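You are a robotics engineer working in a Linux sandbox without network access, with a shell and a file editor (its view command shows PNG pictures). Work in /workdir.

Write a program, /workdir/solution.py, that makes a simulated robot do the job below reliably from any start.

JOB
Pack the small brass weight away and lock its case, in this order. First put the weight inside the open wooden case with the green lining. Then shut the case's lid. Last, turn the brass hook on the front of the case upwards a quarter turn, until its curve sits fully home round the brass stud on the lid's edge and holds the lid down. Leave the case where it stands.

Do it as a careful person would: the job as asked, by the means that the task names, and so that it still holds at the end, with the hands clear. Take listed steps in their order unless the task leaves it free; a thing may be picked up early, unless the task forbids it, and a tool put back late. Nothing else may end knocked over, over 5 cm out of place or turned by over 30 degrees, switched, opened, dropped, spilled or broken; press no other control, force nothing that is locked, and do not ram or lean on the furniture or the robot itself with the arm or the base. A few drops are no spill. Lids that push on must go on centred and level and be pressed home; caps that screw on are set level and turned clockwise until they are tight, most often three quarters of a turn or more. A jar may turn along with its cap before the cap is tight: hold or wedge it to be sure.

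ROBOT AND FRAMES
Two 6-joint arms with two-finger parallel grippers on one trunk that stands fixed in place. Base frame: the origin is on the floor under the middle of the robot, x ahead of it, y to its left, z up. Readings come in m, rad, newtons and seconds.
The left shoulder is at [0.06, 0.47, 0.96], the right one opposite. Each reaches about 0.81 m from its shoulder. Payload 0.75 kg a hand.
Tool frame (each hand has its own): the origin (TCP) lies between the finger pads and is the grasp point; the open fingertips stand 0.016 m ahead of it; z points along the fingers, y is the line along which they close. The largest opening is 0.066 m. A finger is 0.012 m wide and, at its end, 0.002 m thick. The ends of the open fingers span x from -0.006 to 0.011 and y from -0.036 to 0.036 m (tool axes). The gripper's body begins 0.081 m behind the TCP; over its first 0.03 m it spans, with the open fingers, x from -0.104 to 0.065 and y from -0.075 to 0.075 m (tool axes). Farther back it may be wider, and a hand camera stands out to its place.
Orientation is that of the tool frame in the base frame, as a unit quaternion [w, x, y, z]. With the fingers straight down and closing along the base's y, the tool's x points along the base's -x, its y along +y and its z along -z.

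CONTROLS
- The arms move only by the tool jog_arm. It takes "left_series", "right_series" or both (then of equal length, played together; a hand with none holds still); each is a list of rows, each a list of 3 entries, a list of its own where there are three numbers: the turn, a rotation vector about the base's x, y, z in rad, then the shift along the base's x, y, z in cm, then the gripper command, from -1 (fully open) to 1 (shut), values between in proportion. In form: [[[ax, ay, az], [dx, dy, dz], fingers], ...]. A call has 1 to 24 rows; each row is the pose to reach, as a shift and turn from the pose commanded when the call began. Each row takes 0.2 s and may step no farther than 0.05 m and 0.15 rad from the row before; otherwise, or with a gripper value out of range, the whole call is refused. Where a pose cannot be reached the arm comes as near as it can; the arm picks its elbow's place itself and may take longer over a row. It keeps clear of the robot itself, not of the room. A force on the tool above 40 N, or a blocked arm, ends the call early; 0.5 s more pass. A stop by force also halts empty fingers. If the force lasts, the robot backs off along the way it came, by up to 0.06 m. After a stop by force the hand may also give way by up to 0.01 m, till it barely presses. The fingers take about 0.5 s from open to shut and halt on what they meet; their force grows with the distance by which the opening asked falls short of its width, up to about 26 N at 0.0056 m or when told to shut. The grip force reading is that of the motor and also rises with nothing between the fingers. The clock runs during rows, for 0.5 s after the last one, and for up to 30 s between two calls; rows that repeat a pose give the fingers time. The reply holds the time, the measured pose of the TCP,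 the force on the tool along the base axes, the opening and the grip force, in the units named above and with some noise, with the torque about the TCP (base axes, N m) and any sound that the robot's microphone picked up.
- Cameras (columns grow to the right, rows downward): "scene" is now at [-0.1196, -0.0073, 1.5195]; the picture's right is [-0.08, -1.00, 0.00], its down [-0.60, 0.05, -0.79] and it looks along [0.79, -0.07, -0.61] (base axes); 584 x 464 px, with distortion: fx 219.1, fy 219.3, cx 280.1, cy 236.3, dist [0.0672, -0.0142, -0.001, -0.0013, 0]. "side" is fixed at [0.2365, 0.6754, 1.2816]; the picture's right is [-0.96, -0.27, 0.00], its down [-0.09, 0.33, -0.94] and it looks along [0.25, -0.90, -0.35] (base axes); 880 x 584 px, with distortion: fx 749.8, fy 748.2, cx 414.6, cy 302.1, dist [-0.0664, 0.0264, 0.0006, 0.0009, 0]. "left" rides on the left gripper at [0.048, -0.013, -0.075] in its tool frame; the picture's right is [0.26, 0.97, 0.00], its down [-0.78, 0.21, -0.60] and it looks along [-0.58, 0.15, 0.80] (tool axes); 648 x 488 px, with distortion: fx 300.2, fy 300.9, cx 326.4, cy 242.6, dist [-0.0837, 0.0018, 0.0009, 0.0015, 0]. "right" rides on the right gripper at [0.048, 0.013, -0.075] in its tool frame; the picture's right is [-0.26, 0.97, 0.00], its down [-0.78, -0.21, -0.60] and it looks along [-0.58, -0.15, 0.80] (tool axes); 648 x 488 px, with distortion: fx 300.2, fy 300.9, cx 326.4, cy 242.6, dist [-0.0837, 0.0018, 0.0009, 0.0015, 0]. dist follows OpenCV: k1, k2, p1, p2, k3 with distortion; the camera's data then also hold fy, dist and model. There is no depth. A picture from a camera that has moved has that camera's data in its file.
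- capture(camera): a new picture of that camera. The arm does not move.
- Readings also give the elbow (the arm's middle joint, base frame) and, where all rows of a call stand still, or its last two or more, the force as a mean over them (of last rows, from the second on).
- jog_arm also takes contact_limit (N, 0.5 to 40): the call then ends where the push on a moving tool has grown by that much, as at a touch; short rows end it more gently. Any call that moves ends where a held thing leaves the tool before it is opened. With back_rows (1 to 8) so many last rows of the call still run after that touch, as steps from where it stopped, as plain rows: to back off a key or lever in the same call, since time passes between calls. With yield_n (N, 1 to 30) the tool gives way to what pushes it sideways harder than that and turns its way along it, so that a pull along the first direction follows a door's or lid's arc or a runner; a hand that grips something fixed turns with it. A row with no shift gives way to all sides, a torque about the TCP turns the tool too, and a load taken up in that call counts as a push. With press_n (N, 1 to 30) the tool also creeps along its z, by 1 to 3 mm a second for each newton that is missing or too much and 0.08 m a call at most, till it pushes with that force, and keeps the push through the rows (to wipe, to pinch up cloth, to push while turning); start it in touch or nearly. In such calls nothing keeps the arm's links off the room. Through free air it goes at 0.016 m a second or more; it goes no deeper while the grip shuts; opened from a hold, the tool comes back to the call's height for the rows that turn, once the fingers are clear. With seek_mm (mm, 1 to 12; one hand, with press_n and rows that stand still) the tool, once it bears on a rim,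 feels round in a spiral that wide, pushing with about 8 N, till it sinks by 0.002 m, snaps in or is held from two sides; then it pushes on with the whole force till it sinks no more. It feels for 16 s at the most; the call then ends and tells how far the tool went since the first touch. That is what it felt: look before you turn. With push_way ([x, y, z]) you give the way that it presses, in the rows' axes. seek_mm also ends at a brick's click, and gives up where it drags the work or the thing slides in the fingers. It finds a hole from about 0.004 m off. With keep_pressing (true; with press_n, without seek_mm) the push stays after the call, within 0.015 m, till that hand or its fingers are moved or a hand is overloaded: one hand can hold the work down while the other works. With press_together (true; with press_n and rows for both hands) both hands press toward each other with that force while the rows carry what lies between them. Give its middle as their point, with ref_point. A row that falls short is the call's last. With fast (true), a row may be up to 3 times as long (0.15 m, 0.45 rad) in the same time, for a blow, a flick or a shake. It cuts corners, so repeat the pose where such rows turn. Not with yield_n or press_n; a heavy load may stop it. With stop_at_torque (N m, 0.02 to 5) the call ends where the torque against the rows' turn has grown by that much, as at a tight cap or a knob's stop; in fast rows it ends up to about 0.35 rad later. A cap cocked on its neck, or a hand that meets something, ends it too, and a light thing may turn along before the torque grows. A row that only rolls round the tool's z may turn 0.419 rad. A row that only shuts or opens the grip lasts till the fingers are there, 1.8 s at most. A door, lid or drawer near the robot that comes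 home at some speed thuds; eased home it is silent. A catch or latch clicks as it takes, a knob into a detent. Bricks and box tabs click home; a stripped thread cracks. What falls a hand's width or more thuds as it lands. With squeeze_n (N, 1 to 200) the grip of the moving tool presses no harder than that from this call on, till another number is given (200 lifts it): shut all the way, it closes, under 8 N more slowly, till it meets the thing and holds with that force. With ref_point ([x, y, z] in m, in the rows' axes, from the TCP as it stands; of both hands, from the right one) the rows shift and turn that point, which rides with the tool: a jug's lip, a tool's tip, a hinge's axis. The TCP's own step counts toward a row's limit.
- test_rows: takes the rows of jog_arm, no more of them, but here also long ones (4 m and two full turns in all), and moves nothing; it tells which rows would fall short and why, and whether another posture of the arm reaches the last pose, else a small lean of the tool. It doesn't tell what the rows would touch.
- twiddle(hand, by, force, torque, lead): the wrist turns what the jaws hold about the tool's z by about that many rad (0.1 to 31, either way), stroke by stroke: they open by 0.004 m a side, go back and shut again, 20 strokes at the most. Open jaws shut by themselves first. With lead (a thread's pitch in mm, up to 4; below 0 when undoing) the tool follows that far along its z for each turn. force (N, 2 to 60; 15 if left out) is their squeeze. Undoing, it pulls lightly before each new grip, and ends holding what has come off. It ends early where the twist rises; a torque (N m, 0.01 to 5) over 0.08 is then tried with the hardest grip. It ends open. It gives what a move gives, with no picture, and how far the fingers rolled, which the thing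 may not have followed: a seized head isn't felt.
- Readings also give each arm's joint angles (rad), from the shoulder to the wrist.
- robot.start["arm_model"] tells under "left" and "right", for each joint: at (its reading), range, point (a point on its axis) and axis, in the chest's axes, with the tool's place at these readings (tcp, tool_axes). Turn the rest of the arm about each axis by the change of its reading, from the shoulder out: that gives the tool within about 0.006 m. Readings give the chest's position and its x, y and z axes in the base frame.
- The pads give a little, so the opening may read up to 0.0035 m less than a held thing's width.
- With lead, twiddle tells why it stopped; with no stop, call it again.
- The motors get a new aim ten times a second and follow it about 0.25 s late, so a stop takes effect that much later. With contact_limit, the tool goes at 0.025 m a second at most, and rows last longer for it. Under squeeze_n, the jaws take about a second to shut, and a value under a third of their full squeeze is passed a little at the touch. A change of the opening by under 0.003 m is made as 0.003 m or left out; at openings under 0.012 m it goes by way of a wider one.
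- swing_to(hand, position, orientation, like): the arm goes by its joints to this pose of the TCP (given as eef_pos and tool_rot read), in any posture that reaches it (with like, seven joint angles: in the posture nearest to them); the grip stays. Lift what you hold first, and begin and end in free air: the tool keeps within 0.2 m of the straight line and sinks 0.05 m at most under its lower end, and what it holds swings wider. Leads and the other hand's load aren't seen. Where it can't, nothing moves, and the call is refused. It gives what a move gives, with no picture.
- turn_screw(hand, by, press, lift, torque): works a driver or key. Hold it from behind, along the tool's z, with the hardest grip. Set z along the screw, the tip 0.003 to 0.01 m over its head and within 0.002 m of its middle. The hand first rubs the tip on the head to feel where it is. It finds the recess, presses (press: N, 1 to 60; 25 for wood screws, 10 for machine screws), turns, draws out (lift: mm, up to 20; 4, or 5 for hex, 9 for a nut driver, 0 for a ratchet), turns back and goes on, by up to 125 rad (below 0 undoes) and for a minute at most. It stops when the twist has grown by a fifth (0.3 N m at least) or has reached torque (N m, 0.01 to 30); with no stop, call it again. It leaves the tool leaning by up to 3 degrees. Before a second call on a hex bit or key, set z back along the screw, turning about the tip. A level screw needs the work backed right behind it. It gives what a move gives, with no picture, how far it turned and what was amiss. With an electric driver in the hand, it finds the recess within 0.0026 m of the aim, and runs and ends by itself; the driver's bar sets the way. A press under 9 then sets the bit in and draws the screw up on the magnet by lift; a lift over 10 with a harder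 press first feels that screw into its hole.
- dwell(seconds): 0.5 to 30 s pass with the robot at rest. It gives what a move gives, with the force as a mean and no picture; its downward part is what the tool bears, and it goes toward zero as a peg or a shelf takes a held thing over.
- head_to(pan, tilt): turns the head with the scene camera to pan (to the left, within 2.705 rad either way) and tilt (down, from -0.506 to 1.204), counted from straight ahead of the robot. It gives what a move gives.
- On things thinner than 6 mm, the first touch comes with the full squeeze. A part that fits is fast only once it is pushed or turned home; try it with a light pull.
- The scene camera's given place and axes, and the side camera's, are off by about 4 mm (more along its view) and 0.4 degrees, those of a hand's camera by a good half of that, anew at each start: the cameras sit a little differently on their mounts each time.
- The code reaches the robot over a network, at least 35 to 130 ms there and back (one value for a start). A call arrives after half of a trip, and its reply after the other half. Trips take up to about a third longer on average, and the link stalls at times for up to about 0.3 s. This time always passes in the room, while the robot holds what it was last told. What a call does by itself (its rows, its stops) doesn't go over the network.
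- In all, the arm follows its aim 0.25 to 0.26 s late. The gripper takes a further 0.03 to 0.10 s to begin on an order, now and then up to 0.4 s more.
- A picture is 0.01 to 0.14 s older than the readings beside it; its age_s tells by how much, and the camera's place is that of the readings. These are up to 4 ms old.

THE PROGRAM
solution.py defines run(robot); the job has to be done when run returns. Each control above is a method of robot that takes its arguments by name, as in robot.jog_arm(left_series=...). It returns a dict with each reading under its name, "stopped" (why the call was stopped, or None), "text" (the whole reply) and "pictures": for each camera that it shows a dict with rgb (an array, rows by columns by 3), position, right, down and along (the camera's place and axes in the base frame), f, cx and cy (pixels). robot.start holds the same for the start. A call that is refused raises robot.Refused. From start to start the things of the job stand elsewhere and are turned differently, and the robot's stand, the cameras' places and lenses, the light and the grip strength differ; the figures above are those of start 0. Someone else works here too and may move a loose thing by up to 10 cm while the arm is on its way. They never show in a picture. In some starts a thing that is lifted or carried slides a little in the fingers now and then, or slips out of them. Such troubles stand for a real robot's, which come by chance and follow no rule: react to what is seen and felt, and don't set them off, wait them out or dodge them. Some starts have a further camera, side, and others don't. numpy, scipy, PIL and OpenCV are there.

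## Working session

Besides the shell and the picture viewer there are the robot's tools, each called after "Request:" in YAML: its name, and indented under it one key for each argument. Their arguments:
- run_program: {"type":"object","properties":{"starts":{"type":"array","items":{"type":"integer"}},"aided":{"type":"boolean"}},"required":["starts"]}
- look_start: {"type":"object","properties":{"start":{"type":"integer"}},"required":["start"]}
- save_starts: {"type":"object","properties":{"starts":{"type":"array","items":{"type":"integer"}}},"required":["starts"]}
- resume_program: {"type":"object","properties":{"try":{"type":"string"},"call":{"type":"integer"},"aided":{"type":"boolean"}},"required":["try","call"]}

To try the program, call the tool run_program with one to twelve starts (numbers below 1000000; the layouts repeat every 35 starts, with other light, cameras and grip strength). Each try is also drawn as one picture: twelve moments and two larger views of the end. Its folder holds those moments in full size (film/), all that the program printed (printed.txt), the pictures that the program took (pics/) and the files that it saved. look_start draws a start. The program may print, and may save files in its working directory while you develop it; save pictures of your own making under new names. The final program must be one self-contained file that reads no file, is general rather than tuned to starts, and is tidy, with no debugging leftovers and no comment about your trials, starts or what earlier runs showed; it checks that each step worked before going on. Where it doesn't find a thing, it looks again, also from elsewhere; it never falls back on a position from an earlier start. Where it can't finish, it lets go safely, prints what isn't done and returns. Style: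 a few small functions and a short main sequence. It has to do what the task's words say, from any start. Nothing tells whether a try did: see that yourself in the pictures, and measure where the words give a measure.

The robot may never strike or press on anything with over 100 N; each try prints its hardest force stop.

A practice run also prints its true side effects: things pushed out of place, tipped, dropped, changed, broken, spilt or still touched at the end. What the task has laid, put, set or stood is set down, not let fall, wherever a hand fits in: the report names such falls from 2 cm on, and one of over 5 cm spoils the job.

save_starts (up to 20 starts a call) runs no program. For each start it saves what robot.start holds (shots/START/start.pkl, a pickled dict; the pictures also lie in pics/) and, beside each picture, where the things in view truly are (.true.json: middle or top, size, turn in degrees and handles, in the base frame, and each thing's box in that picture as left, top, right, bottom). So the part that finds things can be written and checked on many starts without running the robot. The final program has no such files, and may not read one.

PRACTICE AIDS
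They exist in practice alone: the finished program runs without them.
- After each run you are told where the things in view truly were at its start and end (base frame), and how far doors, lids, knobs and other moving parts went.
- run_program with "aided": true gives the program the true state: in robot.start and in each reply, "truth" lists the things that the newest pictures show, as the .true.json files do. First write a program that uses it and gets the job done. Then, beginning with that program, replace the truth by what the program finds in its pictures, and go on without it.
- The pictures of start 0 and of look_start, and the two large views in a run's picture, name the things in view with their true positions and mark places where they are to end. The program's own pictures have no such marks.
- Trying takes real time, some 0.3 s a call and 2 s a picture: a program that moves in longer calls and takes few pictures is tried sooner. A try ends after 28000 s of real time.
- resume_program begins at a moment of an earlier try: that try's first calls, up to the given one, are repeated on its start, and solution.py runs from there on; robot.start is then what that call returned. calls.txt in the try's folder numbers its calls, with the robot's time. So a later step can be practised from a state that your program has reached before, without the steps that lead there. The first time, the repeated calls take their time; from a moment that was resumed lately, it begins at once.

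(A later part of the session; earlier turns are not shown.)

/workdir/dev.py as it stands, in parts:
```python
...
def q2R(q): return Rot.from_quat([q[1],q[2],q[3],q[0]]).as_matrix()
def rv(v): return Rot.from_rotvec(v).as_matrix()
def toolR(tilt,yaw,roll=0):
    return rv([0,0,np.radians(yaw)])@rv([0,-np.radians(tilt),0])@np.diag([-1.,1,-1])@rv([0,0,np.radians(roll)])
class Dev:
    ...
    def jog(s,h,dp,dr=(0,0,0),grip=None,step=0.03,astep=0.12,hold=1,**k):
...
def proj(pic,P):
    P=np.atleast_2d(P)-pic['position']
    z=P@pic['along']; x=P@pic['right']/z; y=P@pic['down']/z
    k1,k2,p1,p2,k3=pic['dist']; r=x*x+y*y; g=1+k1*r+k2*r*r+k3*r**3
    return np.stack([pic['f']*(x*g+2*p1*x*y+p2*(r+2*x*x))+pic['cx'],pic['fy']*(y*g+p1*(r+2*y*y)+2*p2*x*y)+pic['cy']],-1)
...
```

View /workdir/v/a.png

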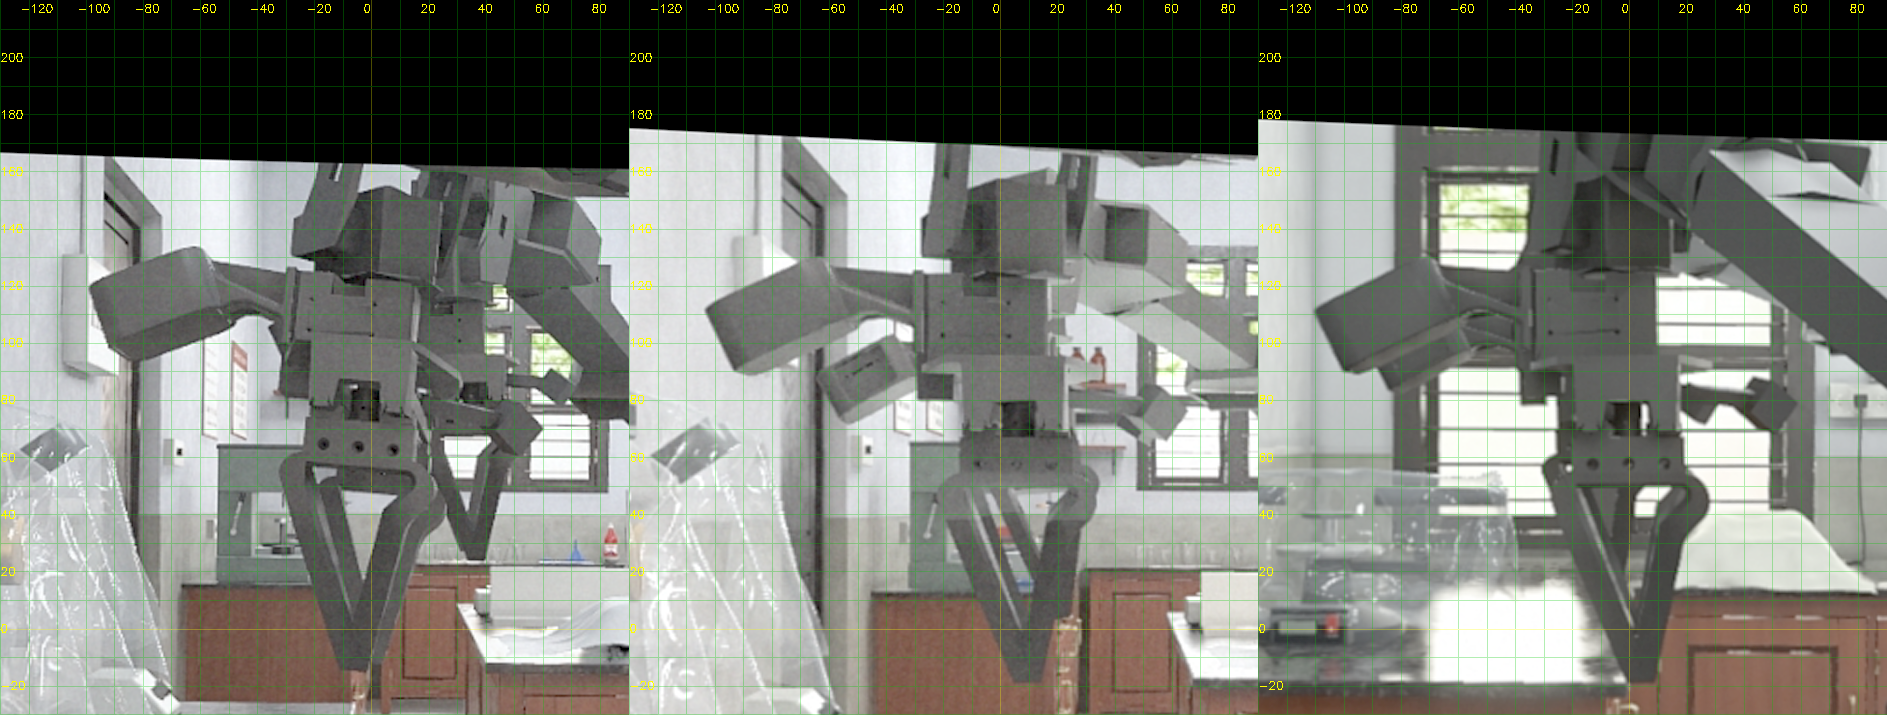

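```bash
cd /workdir; cat > fit0.py <<'E'
from dev import *
from scipy.optimize import least_squares
st,log=pickle.load(open('runs/003_start0/log.pkl','rb'))
pics=[r['pictures']['right'] for t,r in log if t=='cap_right']
ims=[]
for i,box in [(0,(100,40,400,320)),(1,(0,30,420,400)),(3,(150,50,450,350)),(5,(100,30,640,480))]:
    im=pics[i]['rgb'][::-1,::-1,::-1]
    cv2.imwrite(f'v/p{i}.png',im)
def crop(i,x0,y0,x1,y1,k):
    im=cv2.resize(pics[i]['rgb'][::-1,::-1,::-1][y0:y1,x0:x1],None,fx=k,fy=k,interpolation=cv2.INTER_CUBIC)
    return im
a=crop(3,190,190,440,350,4); b=crop(2,130,20,380,100,4); c=crop(1,10,360,90,440,8)
out=np.zeros((960,1640,3),np.uint8); out[:640,:1000]=a; out[640:960,:1000]=b; out[:640,1000:]=c
cv2.imwrite('v/a.png',out)
E
python3 fit0.py
```

```text
(no output)
```

View /workdir/v/a.png

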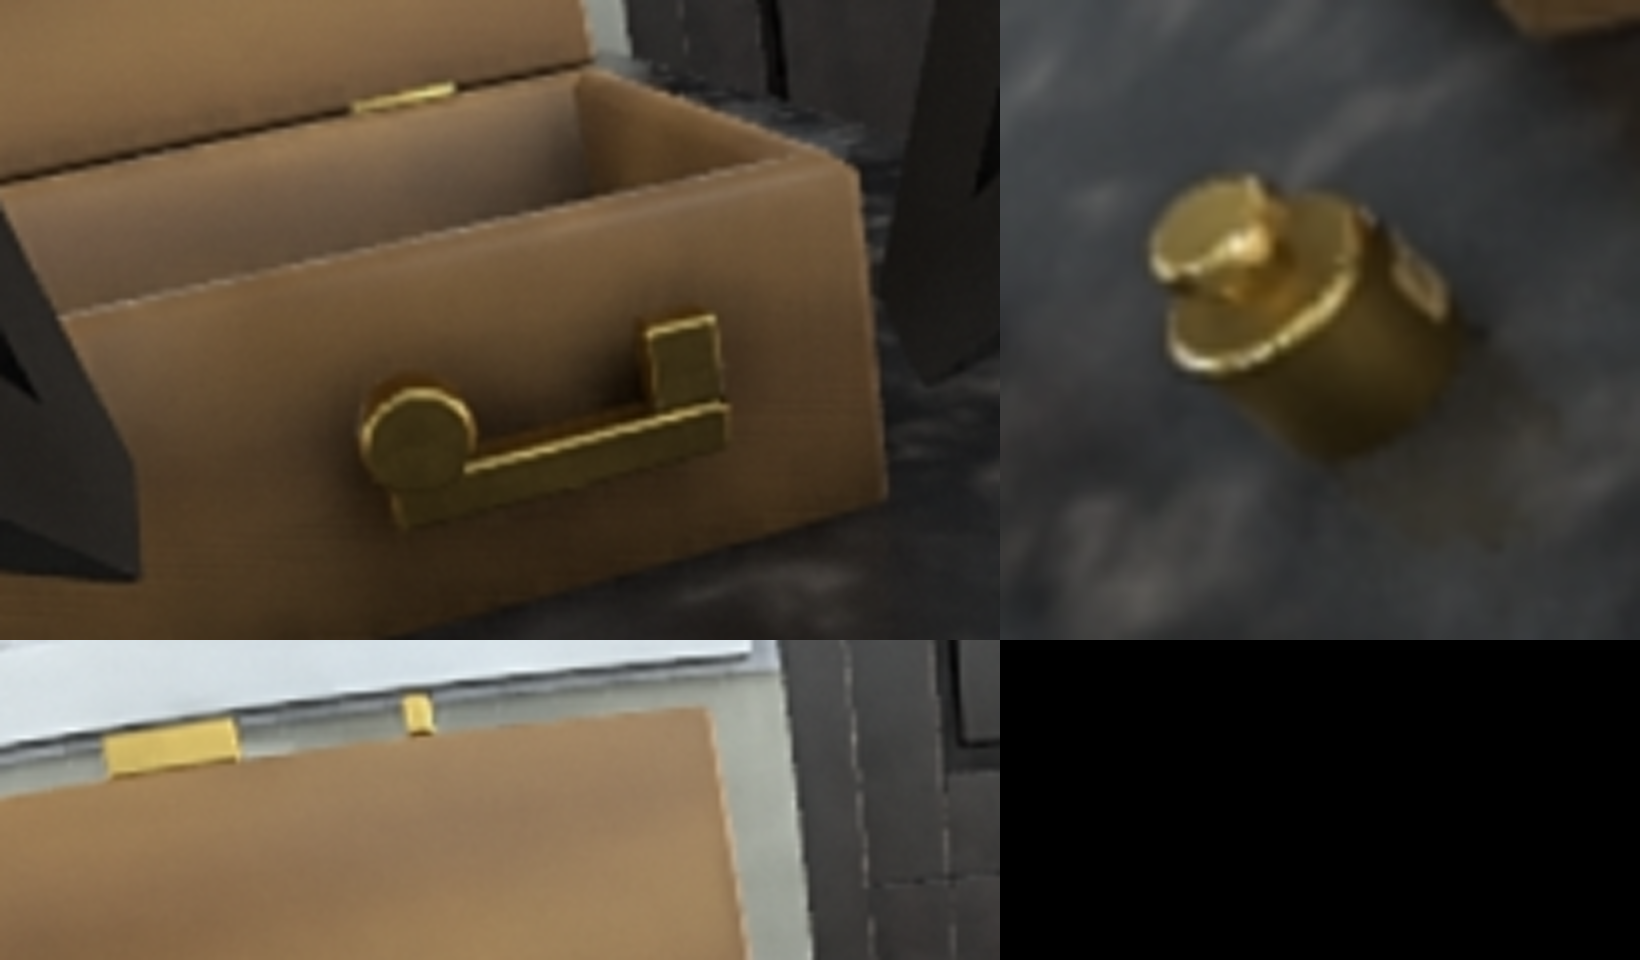

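```bash
cd /workdir; cat > cal.py <<'E'
from dev import *
from scipy.optimize import least_squares
from scipy.ndimage import map_coordinates, gaussian_filter1d
def campose(pic): return np.array(pic['position']),np.array([pic['right'],pic['down'],pic['along']]).T
def withpose(pic,p,R): return {**pic,'position':p,'right':R[:,0],'down':R[:,1],'along':R[:,2]}
def pnp(pic,obj,img):
    K=np.array([[pic['f'],0,pic['cx']],[0,pic['fy'],pic['cy']],[0,0,1]])
    p,R=campose(pic)
    def f(x): return (proj(withpose(pic,p+x[:3],rv(x[3:])@R),obj)-img).ravel()
    r=least_squares(f,np.zeros(6)); print(r.x*[1000,1000,1000,57.3,57.3,57.3],r.fun.round(1))
    return withpose(pic,p+r.x[:3],rv(r.x[3:])@R)
def draw(pic,segs,k=2):
    im=cv2.resize(pic['rgb'][:,:,::-1],None,fx=k,fy=k,interpolation=cv2.INTER_CUBIC)
    for a,b in segs:
        P=np.linspace(a,b,20); px=(proj(pic,P)+.5)*k-.5
        cv2.polylines(im,[np.round(px*16).astype(np.int32)],False,(255,255,0),1,cv2.LINE_AA,4)
    return im
def boxsegs(lo,hi,T=lambda p:p):
    import itertools
    c=[np.array(v) for v in itertools.product(*zip(lo,hi))]
    return [(T(c[i]),T(c[j])) for i in range(8) for j in range(i) if bin(i^j).count('1')==1]
E
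cat > z.py <<'E'
from cal import *
import json
# side pictures: overlay with truth
ims=[]
for s in [3,21,30,27]:
    st=pickle.load(open(f'shots/{s}/start.pkl','rb')); p=st['pictures']['side']
    T={t['name']:t for t in json.load(open(f'shots/{s}/pics/000_side.true.json'))['things']}
    c=np.array(T['weight case']['centre'])-[0,0,.022]; ax=T['weight case lid']['axis']; Rz=rv([0,0,np.arctan2(-ax[0],ax[1])])
    W=lambda q:c+Rz@q
    L=lambda q:W(np.array([.055,0,.044])+rv([0,np.radians(100),0])@q)
    segs=boxsegs([-.055,-.1,0],[.055,.1,.044],W)+boxsegs([-.11,-.1,0],[0,.1,.014],L)+boxsegs([-.047,-.092,0.006],[.047,.092,.044],W)
    im=draw(p,segs,3); m=(proj(p,W(np.array([0.01,0,.06])))[0]*3).astype(int)
    ims.append(cv2.getRectSubPix(im,(800,800),(int(m[0]),int(m[1]))))
cv2.imwrite('v/a.png',np.vstack([np.hstack(ims[:2]),np.hstack(ims[2:])]))
E
python3 z.py
```

```text
(no output)
```

View /workdir/v/a.png

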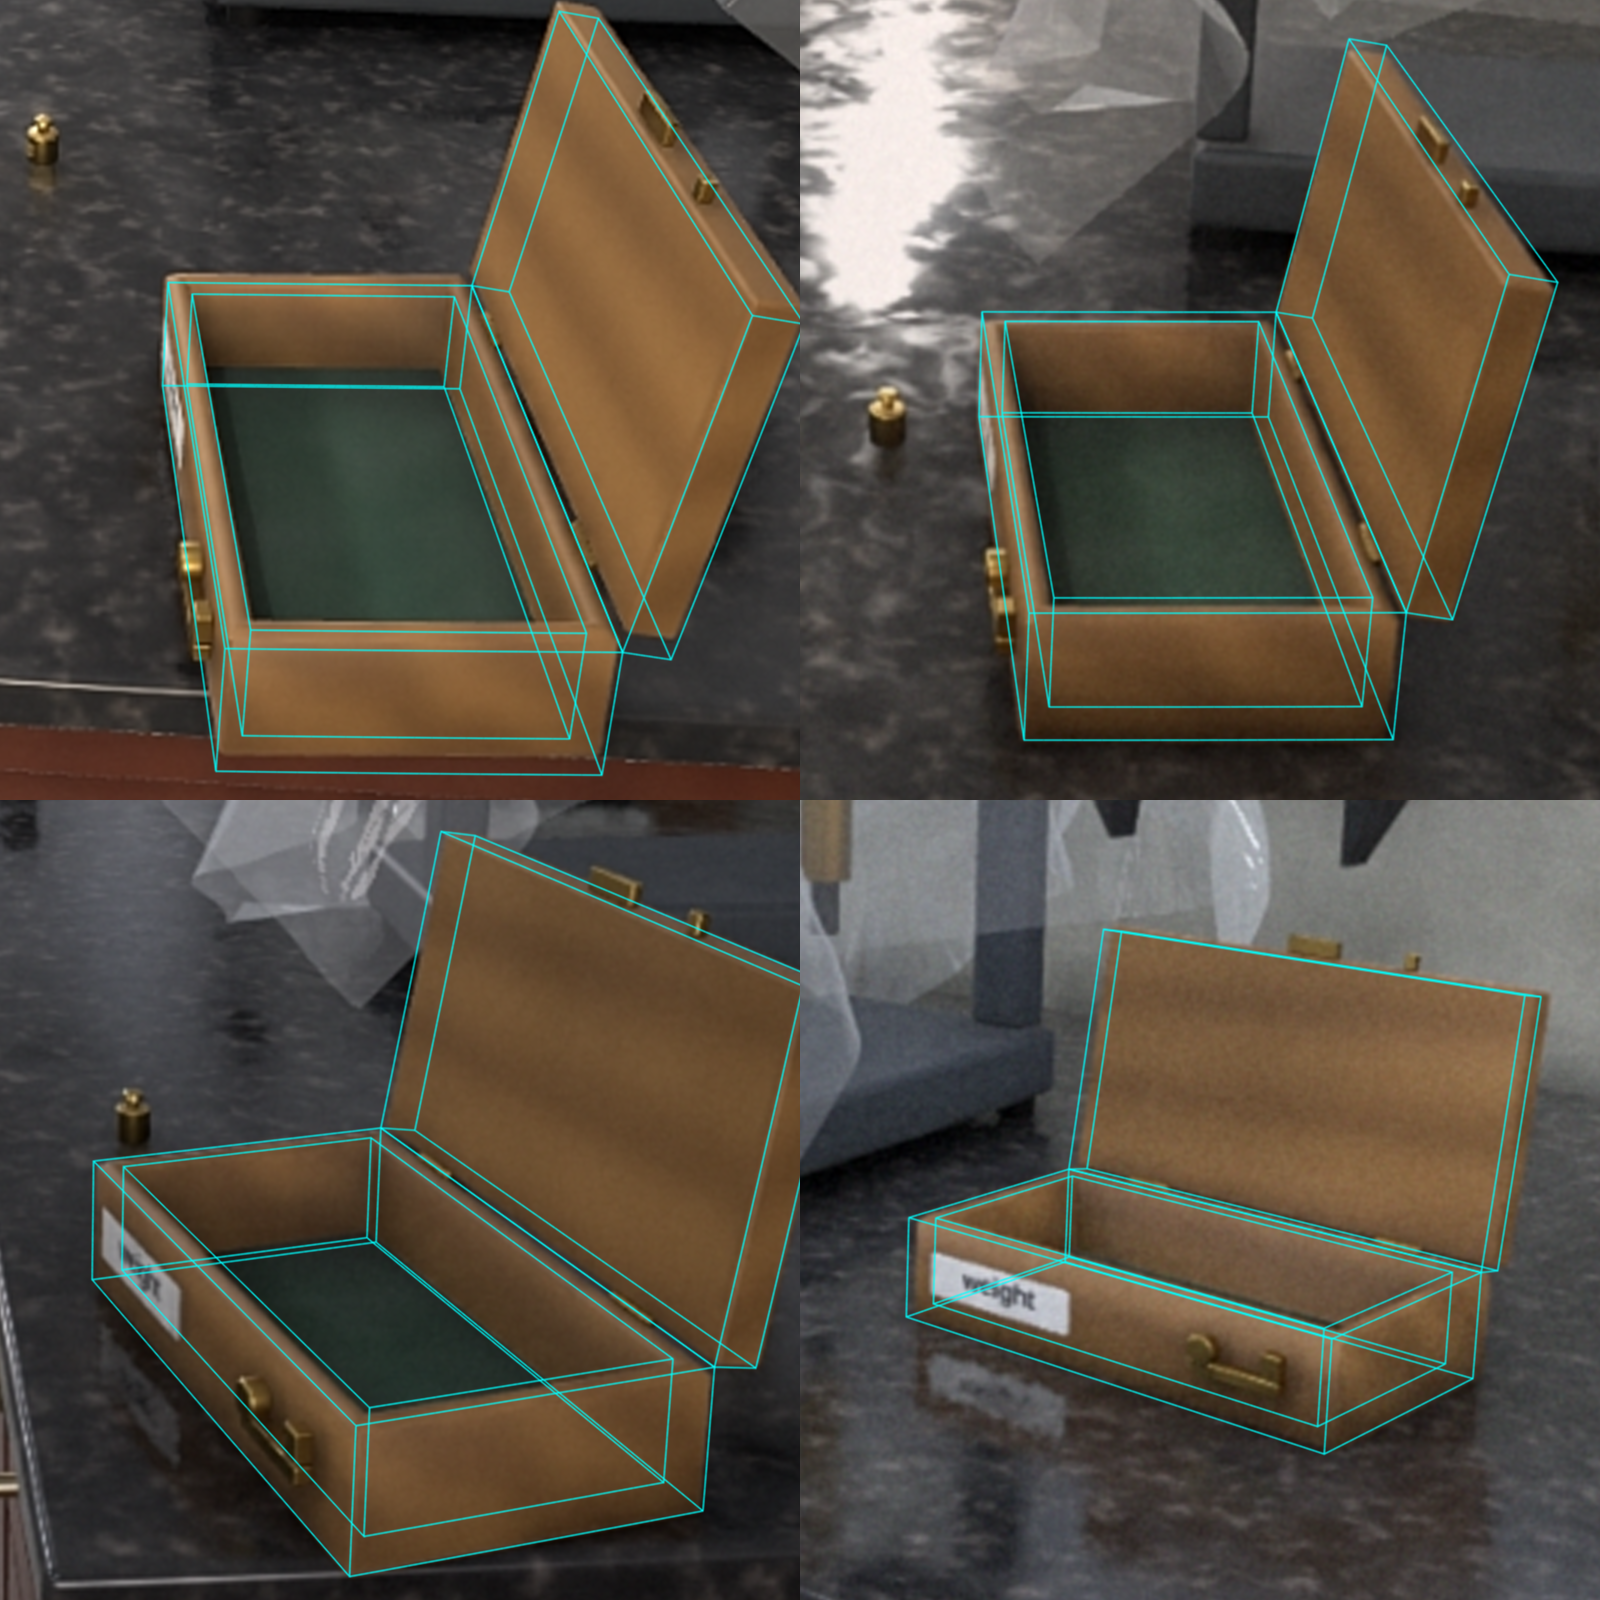

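```bash
cd /workdir; cat > vis.py <<'E'
import itertools
import cv2
import numpy as np
from scipy.ndimage import gaussian_filter1d, map_coordinates
from scipy.spatial.transform import Rotation

MM = 0.001
D=dict(wall=8.,floor=7.,lidt=14.,lidl=110.,lidw=100.,hx=55.,hz=44.,ly0=22.,ly1=88.,lz0=12.,lz1=32.,H=44.,W=100.,X=55.,gap=0.)

def turn(axis, degrees):
    return Rotation.from_rotvec(np.radians(degrees) * np.eye(3)["xyz".index(axis)]).as_matrix()
def frame(position=(0, 0, 0), rotation=np.eye(3)):
    pose = np.eye(4)
    pose[:3, :3], pose[:3, 3] = rotation, position
    return pose
def carry(pose, points):
    return np.asarray(points, float) @ pose[:3, :3].T + pose[:3, 3]
inv=np.linalg.inv
def nudge(step):
    return frame(step[:3], Rotation.from_rotvec(step[3:6]).as_matrix())
def gap(pose):
    return np.r_[pose[:3, 3], Rotation.from_matrix(pose[:3, :3]).as_rotvec()]
def unit(v):
    return v / np.linalg.norm(v, axis=-1, keepdims=True)

def camera_pose(pic): return frame(pic['position'],np.column_stack([pic['right'],pic['down'],pic['along']]))
def pixels(pic, points):
    z=np.maximum(points[...,2],1e-3)
    x,y=points[...,0]/z,points[...,1]/z
    k1,k2,p1,p2,k3=pic['dist']; r=np.minimum(x*x+y*y,3.); g=1+k1*r+k2*r*r+k3*r**3
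    return np.stack([pic['f']*(x*g+2*p1*x*y+p2*(r+2*x*x))+pic['cx'],pic['fy']*(y*g+p1*(r+2*y*y)+2*p2*x*y)+pic['cy']],-1)

def case_boxes(lid,D=D):
    d={k:v*MM for k,v in D.items()}
    X,W,H,w=d['X'],d['W'],d['H'],d['wall']
    I=np.eye(4)
    L=frame([d['hx'],0,d['hz']],turn('y',lid))
    return [(I,[-X,-W,0],[-X+w,W,H],1),(I,[X-w,-W,0],[X,W,H],1),(I,[-X,-W,0],[X,-W+w,H],1),(I,[-X,W-w,0],[X,W,H],1),
            (L,[-d['lidl'],-d['lidw'],d['gap']],[0,d['lidw'],d['lidt']],1),
            (I,[-X+w,-W+w,d['floor']-1e-4],[X-w,W-w,d['floor']],0),
            (I,[-X-1e-4,d['ly0'],d['lz0']],[-X,d['ly1'],d['lz1']],0)]
def cast(boxes,eye,rays):
    depth=np.full(len(rays),np.inf); wood=np.zeros(len(rays))
    for T,lo,hi,kind in boxes:
        o=carry(inv(T),eye); r=rays@T[:3,:3]+1e-12
        a,b=(lo-o)/r,(hi-o)/r
        near,far=np.minimum(a,b).max(1),np.maximum(a,b).min(1)
        hit=(near<=far)&(near>0)&(near<depth)
        depth[hit],wood[hit]=near[hit],kind
    return depth,wood
def edge_points(boxes,ref=None,step=3*MM):
    P,T,E=[],[],[]
    for bi,(F,lo,hi,_) in enumerate(boxes):
        c=carry(F,list(itertools.product(*zip(lo,hi))))
        cr=c if ref is None else carry(ref[bi][0],list(itertools.product(*zip(*ref[bi][1:3]))))
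        for i,j in itertools.combinations(range(8),2):
            n=int(np.linalg.norm(cr[i]-cr[j])/step)
            if i^j in (1,2,4) and n>2:
                if bi>=5 and (i&(1 if bi==5 else 4))==(0 if bi==5 else 4): continue
                P.append(np.linspace(c[i],c[j],n+1)[1:-1]); T.append(np.tile(unit(c[j]-c[i]),(n-1,1))); E.append(np.full(n-1,bi*100+i*10+j))
    return np.vstack(P),np.vstack(T),np.concatenate(E)
def outline(pic,view,boxes):
    "view: case->camera"
    P,T,E=edge_points(boxes)
    eye=inv(view)[:3,3]; ray=P-eye; dist=np.linalg.norm(ray,axis=1); side=unit(np.cross(T,ray))
    off=side*(dist*1.0/pic['f'])[:,None]
    a=cast(boxes,eye,ray+off)[1]; b=cast(boxes,eye,ray-off)[1]
    a2=cast(boxes,eye,ray+.1*off)[1]; b2=cast(boxes,eye,ray-.1*off)[1]
    a3=cast(boxes,eye,ray+3*off)[1]; b3=cast(boxes,eye,ray-3*off)[1]
    ok=(a!=b)&(a==a2)&(b==b2)&(a==a3)&(b==b3)&(cast(boxes,eye,ray)[0]>1-0.5*MM/dist)&(carry(view,P)[:,2]>0.02)
    return np.flatnonzero(ok),P[ok],(off*(a-b)[:,None])[ok],E[ok]

FINGER=np.array([[-1,0,16],[9,0,16],[-1,2,16],[9,2,16],[-27,0,-55],[-27,28,-55],[30,0,-48],[30,28,-48],[28,0,-38],[28,28,-38],[20,0,-68],[20,28,-68]])*MM
def finger_mask(pic,mount,width,grow=12):
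    m=np.zeros(pic['rgb'].shape[:2],np.uint8)
    for s in (1,-1):
        P=carry(inv(mount),(FINGER+[0,width/2,0])*[1,s,1])
        P=np.vstack([np.linspace(a,b,8) for a,b in itertools.combinations(P,2)])
        P=P[(P[:,2]>0.005)]
        cv2.fillConvexPoly(m,cv2.convexHull(pixels(pic,P).astype(np.int32)),1)
    return cv2.dilate(m,np.ones((2*grow+1,2*grow+1),np.uint8))
def balanced(pic):
    rgb=cv2.GaussianBlur(pic['rgb'].astype(np.float32),(0,0),0.7)
    s=rgb[::4,::4].reshape(-1,3); s=s[(s.max(1)<240)&(s.min(1)>25)]
    ch=s/s.mean(1,keepdims=True)
    w=np.median(ch[np.ptp(ch,axis=1)<0.35],0)
    return rgb/w
def warmth(rgb): return 0.7*rgb[...,0]+0.3*rgb[...,1]-rgb[...,2]
def find_edges(img,mask,px,nrm,reach):
    t=np.arange(-reach-3,reach+3.01,0.5)
    xy=px[:,None]+t[None,:,None]*nrm[:,None]
    prof=map_coordinates(img,[xy[...,1],xy[...,0]],order=1,cval=np.nan)
    bad=map_coordinates(mask,[xy[...,1],xy[...,0]],order=0,cval=1)
    g=gaussian_filter1d(np.where(bad>0,np.nan,prof),2+reach/8,axis=1,order=1)*(2+reach/8)*2.5
    g=np.nan_to_num(g,nan=-1)
    i=np.clip(np.argmax(g*(1-0.5*(t/(reach+3))**2),1),1,len(t)-2); k=np.arange(len(px))
    a,b,c=g[k,i-1],g[k,i],g[k,i+1]
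    sub=np.clip(0.5*(a-c)/np.minimum(a-2*b+c,-1e-6),-1,1)
    seen=(bad[:,len(t)//2]==0)
    ok=(b>6)&(a>0)&(c>0)&(np.abs(t[i])<=reach)&seen
    return t[i]+0.5*sub,np.where(ok,np.minimum(b/30,1),0),seen
def fit_case(pic,view,lid,mask,sig=(0.01,0.01,0.01,.05,.05,.05),reaches=(40,30,20,12,8,5,3,3,3),D=D,ret=None):
    img=warmth(balanced(pic)); x=np.zeros(6); sig=np.array(sig); boxes=case_boxes(lid,D)
    for reach in reaches:
        v=nudge(x)@view
        idx,P,off,E=outline(pic,v,boxes)
        px=pixels(pic,carry(v,P)); nrm=unit(pixels(pic,carry(v,P+off))-px)
        d,w,seen=find_edges(img,mask,px,nrm,reach)
        goal=px+d[:,None]*nrm
        res=lambda y:((pixels(pic,carry(nudge(y)@view,P))-goal)*nrm).sum(1)
        for it in range(4):
            r=res(x); J=np.column_stack([(res(x+e*1e-5)-r)/1e-5 for e in np.eye(6)])
            s=max(reach/5,0.5); W=w/(1+(r/s)**2)/s**2/6
            H=J.T@(J*W[:,None])+np.diag(sig**-2.)
            x=x-np.linalg.solve(H,J.T@(W*r)+x/sig**2)
    r=res(x); good=(w>0)&(np.abs(r)<1.5)
    if ret is not None: ret.update(idx=idx,P=P,goal=goal,nrm=nrm,w=w,r=r,seen=seen,E=E,H=H,px=px)
    return nudge(x)@view,good.sum()/max(seen.sum(),1),good.sum()
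def show(pic,ret,mask=None,k=1):
    im=pic['rgb'][:,:,::-1].copy()
    if mask is not None: cv2.drawContours(im,cv2.findContours(mask,cv2.RETR_LIST,1)[0],-1,(255,0,255),1)
    im=cv2.resize(im,None,fx=k,fy=k,interpolation=cv2.INTER_CUBIC)
    for p,w,r,s in zip(ret['px'],ret['w'],ret['r'],ret['seen']):
        if s: cv2.circle(im,tuple(np.round(((p+.5)*k-.5)*16).astype(int)),16,(0,255,0) if w>0 and abs(r)<1.5 else (0,0,255),-1,cv2.LINE_AA,4)
    return im
E
cat > z.py <<'E'
from dev import q2R
from vis import *
import pickle,time
np.set_printoptions(precision=2,suppress=True,linewidth=150)
st,log=pickle.load(open('runs/003_start0/log.pkl','rb'))
C=frame([.55,.05,.85]); last=st; ims=[]
for t,r in log:
    if t=='jog': last=r
    if t=='cap_right':
        pic=r['pictures']['right']; tool=frame(last['right_eef_pos'],q2R(last['right_tool_rot']))
        cam=camera_pose(pic); mount=inv(tool)@cam
        m=finger_mask(pic,mount,last['right_grip_width']); ret={}
        t0=time.time(); v,q,n=fit_case(pic,inv(cam)@C,100,m,ret=ret)
        tt=C@inv(v)@inv(mount)
        print(round(q,2),n,'tool err (tool frame)',gap(inv(tool)@tt)*[1e3,1e3,1e3,57.3,57.3,57.3],'world',(tt-tool)[:3,3]*1e3,round(time.time()-t0,2),mount[:3,3]*1e3)
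        ims.append(show(pic,ret,m)[::-1,::-1])
cv2.imwrite('v/a.png',np.vstack([np.hstack(ims[:3]),np.hstack(ims[3:])]))
E
python3 z.py
```

```text
0.97 249 tool err (tool frame) [-5.56 -1.61 -5.32  0.06  2.71  0.03] world [ 4.54 -1.59  6.22] 0.14 [ 48.14  12.92 -74.75]
0.95 223 tool err (tool frame) [-3.44 -1.65 -2.91  0.34  2.67  0.48] world [ 2.22 -1.65  3.93] 0.13 [ 48.11  12.67 -74.95]
0.9 201 tool err (tool frame) [-1.35 -1.02 -1.79  1.48  2.27  0.82] world [ 0.27 -1.02  2.22] 0.13 [ 48.24  12.67 -74.94]
0.91 177 tool err (tool frame) [-1.25 -4.41  1.65  1.07  1.3   0.32] world [ 2.05 -4.4  -0.49] 0.12 [ 48.29  12.89 -75.07]
0.92 152 tool err (tool frame) [-0.02 -5.02 -2.61  1.47  1.68  0.51] world [-1.69 -5.04  1.93] 0.12 [ 47.97  12.72 -75.14]
0.74 258 tool err (tool frame) [-4.17 -1.06  0.03  1.09  2.75  0.31] world [ 3.62 -1.08  2.06] 0.13 [ 47.98  12.74 -74.83]
```

View /workdir/v/a.png

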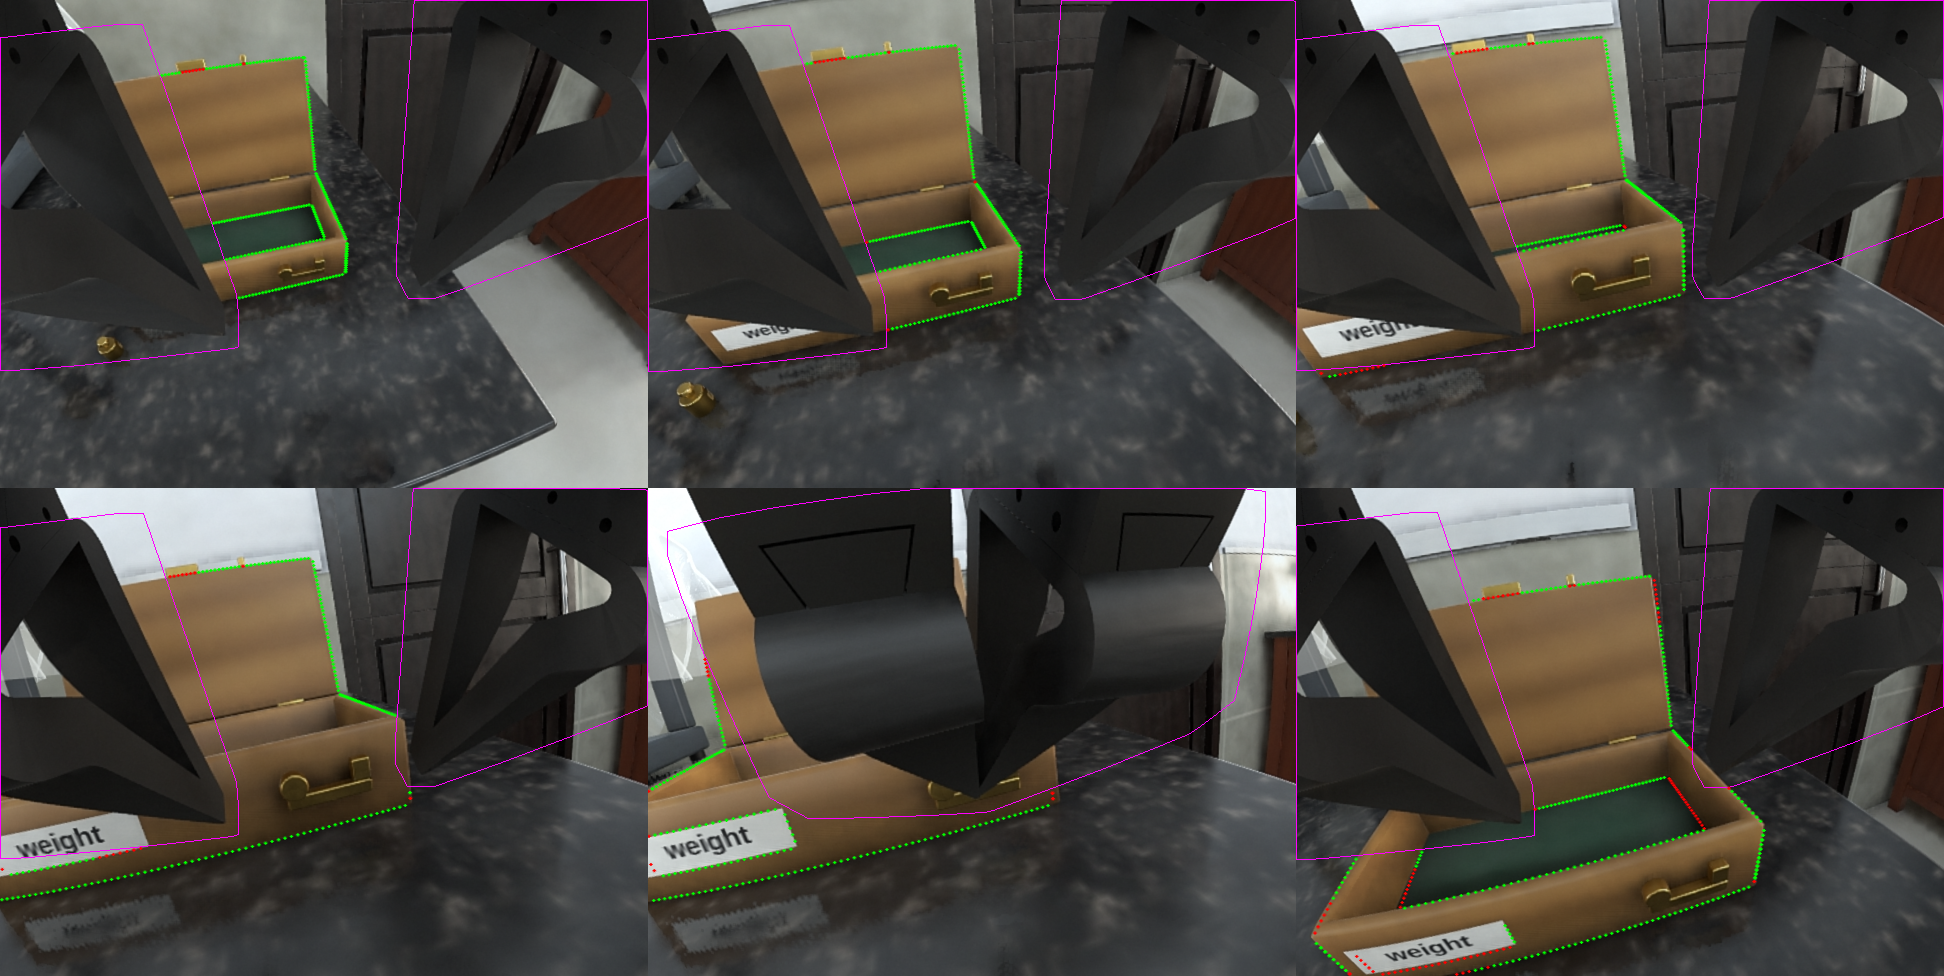

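```bash
cd /workdir; cat > kin.py <<'E'
from vis import *
JOINTS=[0,1,3,4,5,6]
class Kin:
    def __init__(s,start,side):
        m=start['arm_model'][side]; chest=frame(start['chest position'],np.array(start['chest axes']).T)
        s.at=np.array(m['at'])[JOINTS]; s.range=np.array(m['range'])[JOINTS]
        s.point=carry(chest,np.array(m['point'])[JOINTS]); s.axis=unit(np.array(m['axis'])[JOINTS]@chest[:3,:3].T)
        s.tool=chest@frame(m['tcp'],Rotation.from_matrix(np.array(m['tool_axes']).T).as_matrix())
    def fk(s,q):
        T=np.eye(4); P=[];A=[]
        for p,a,R in zip(s.point,s.axis,Rotation.from_rotvec(s.axis*(q-s.at)[:,None]).as_matrix()):
            P.append(carry(T,p));A.append(T[:3,:3]@a); T=T@frame(p-R@p,R)
        T=T@s.tool; P=np.array(P);A=np.array(A)
        return T,np.hstack([np.cross(A,T[:3,3]-P),A]).T,P
    def ik(s,T,q):
        q=np.array(q,float)
        for i in range(60):
            F,J,_=s.fk(q); e=diff(T,F)
            if np.abs(e).max()<1e-5: break
            d=np.linalg.solve(J.T@J+1e-5*np.eye(6),J.T@e); q+=d/max(1,np.abs(d).max()/.3)
        return q,np.abs(e).max()
def diff(A,B): return np.r_[A[:3,3]-B[:3,3],Rotation.from_matrix(A[:3,:3]@B[:3,:3].T).as_rotvec()]
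def readpose(r,h):
    w,x,y,z=r[h+'_tool_rot']; return frame(r[h+'_eef_pos'],Rotation.from_quat([x,y,z,w]).as_matrix())
E
cat > solution.py <<'E'
import sys; sys.path.insert(0,'/workdir')
from dev import *
from kin import *
def run(robot):
    d=Dev(robot); out=[]
    for h,sg in (('right',-1),('left',1)):
        K=Kin(robot.start,h); cmd=readpose(robot.start,h); qc=np.array(robot.start[h+'_joint angles'])[JOINTS]
        def to(T,tag,**k):
            nonlocal cmd,qc
            e=diff(T,cmd); r=d.jog(h,e[:3],e[3:],**k); cmd=T; qc,_=K.ik(T,qc)
            q=np.array(r[h+'_joint angles'])[JOINTS]; F,J,_=K.fk(q)
            tau=J.T@np.r_[r[h+'_wrist_force'],r[h+'_torque']]
            out.append((h,tag,qc.copy(),q,tau,r))
            print(h,tag,'lead',((qc-q)*1000).round(0),'tau',tau.round(2),'fkerr',(diff(F,readpose(r,h))*1000).round(1),r[h+'_wrist_force'])
        home=cmd.copy()
        to(frame([0.30,0.12*sg,1.0],toolR(25,-45*sg)),'a')
        base=frame([0.40,0.10*sg,0.97],toolR(35,-35*sg)); to(base,'b')
        q0=qc.copy()
        for s in [1,2,3,4,3,2,1,0,-1,-2,-3,-4,-3,-2,-1,0,1,2]:
            to(K.fk(q0+s*0.012*np.array([1,-1,1,1,1,1]))[0],'s%d'%s)
        for i in range(2):
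            r=robot.dwell(seconds=2.0); print('dwell',r[h+'_joint angles'],r[h+'_wrist_force'])
        to(frame([0.25,0.3*sg,1.1],toolR(10,-30*sg)),'away')
    pickle.dump(out,open('out.pkl','wb'))
E
```

```text
(no output)
```

Request:
run_program:
  starts: [0]

```text
start 0: the program ran to its end; ended at 58 s after 46 calls; force stops 0; side effects: none; picture: runs/004_start0/film.png
truly, at the start (base frame, m): 20 gram weight middle [0.466, 0.151, 0.86], turned 46.0 degrees; weight case middle [0.55, 0.05, 0.872], turned -90.0 degrees; weight case lid middle [0.622, 0.05, 0.947], turned to 100.0 degrees (shut 0.0, open 100.0); weight case hook middle [0.491, -0.008, 0.873], turned to 90.0 degrees (shut 0.0, open 90.0); travelling microscope screw drum middle [0.554, 0.368, 1.12], turned to 0.0 degrees (shut 0.0, open 3600.0)
truly, at the end (base frame, m): 20 gram weight middle [0.466, 0.151, 0.86], turned 46.0 degrees; weight case middle [0.55, 0.05, 0.872], turned -90.0 degrees; weight case lid middle [0.622, 0.05, 0.947], turned to 100.0 degrees (shut 0.0, open 100.0); weight case hook middle [0.491, -0.008, 0.873], turned to 90.0 degrees (shut 0.0, open 90.0); travelling microscope screw drum middle [0.554, 0.368, 1.12], turned to 0.0 degrees (shut 0.0, open 3600.0)
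truly, parts that move: weight case lid turns from 0 (shut) to 100 (open) degrees: 100 at the start, 100 to 100 on the way, 100 at the end; weight case hook turns from 0 (shut) to 90 (open) degrees: 90 at the start, 90 to 90 on the way, 90 at the end; travelling microscope screw drum turns from 0 (shut) to 3600 (open) degrees: 0 at the start, 0 to 0 on the way, 0 at the end; microscope bench third top drawer slides from 0 (shut) to 370 (open) mm: 0 at the start, 0 to 0 on the way, 0 at the end
8 -0.11] fkerr [0.  0.1 0.1 1.7 0.6 2.6] [11.2, -11.3, -2.8]
left s4 lead [ 10. -22.  -2. -23.   7.  26.] tau [ 0.27  1.83 -1.84 -0.1  -1.87 -0.06] fkerr [ 0.1 -0.2  0.5  0.4 -1.  -2. ] [6.8, -8.7, -4.7]
left s3 lead [  4. -10. -14. -30.  -1.  25.] tau [0.51 2.4  2.41 0.45 1.08 0.14] fkerr [0.2 0.1 0.3 0.7 0.2 0.3] [-2.1, 0.3, -4.0]
left s2 lead [  7.   2. -13. -28.  -1.  28.] tau [-0.62  0.94  2.53  0.1   1.59  0.07] fkerr [ 0.2  0.   0.5 -1.1 -1.3  1.9] [-3.1, 5.1, -1.1]
left s1 lead [  6.  14. -10. -36. -10.  37.] tau [ 0.33 -0.09  3.97  0.39  2.64  0.04] fkerr [ 0.5  0.6  0.6 -0.2 -0.6  2.6] [-9.9, 9.8, 0.8]
left s0 lead [  6.  13. -11. -34.  -1.  36.] tau [-0.11  0.17  3.64  0.3   2.2   0.07] fkerr [ 0.7  0.2 -0.2  1.3 -0.6  1.5] [-8.2, 9.1, -0.3]
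left s-1 lead [  6.  13. -11. -41.  -6.  46.] tau [-0.18  0.35  4.58  0.15  2.92 -0.05] fkerr [-0.2  0.1 -0.   0.9  1.  -1.1] [-10.1, 11.0, -0.1]
left s-2 lead [  3.  13. -11. -37.  -9.  36.] tau [-0.03  0.2   4.51  0.37  2.85  0.08] fkerr [ 0.  -0.3  0.1  1.   0.4 -2.3] [-10.7, 10.8, 0.1]
left s-3 lead [  7.  15. -12. -44.  -9.  47.] tau [ 0.23  0.29  4.42  0.27  2.78 -0.04] fkerr [ 0.1 -0.  -0.1  0.8 -0.3  0.5] [-10.8, 10.0, 0.0]
left s-4 lead [  3.  13. -12. -41.  -8.  35.] tau [-0.15  0.27  4.37  0.4   2.73  0.14] fkerr [-0.2 -0.9 -0.   0.6  0.9 -0.4] [-10.5, 10.3, -0.1]
left s-3 lead [  9.   2.  -4. -37.   2.  38.] tau [ 0.11 -0.21 -0.29 -0.07 -0.37 -0.05] fkerr [ 0.1  0.1  0.1 -1.2  0.   0.3] [0.1, -0.1, -0.3]
left s-2 lead [ 10. -10.  -2. -32.   7.  40.] tau [-0.03 -0.23 -3.75 -0.34 -2.37 -0.1 ] fkerr [ 0.1 -0.   0.3  0.4  1.6 -1.7] [9.0, -8.7, -0.2]
left s-1 lead [ 12. -20.  -8. -29.  10.  34.] tau [ 0.21  1.17 -3.94 -0.36 -2.85 -0.15] fkerr [ 0.5  0.6  0.1 -1.2 -0.4  0.3] [11.6, -12.2, -3.2]
left s0 lead [ 15. -20.  -9. -33.  13.  44.] tau [-0.17  1.23 -4.03 -0.4  -2.78 -0.11] fkerr [ 0.7  0.4 -0.1 -0.2  0.7  1.8] [12.3, -12.4, -3.0]
left s1 lead [ 13. -19. -10. -28.  17.  34.] tau [ 0.17  1.07 -4.04 -0.24 -2.92 -0.05] fkerr [ 0.4  0.2  0.5 -1.2  0.6  0.8] [11.2, -12.5, -3.1]
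left s2 lead [  9. -21.  -5. -31.   8.  33.] tau [ 0.45  0.99 -4.23 -0.16 -2.97 -0.03] fkerr [0.2 0.4 0.3 2.1 0.2 1.2] [10.8, -13.5, -2.7]
dwell [0.908, 0.178, 0.0, 1.799, -0.225, 0.635, 0.456] [9.1, -11.5, -2.5]
dwell [0.908, 0.176, 0.0, 1.801, -0.225, 0.635, 0.456] [8.4, -9.1, -3.0]
left away lead [ 16. -12.   8. -17. -15.  14.] tau [ 0.25  1.97  1.72  0.14 -0.77  0.03] fkerr [ 0.2 -0.2  0.4 -0.7  0.1  0.7] [1.3, -2.7, -8.0]
```

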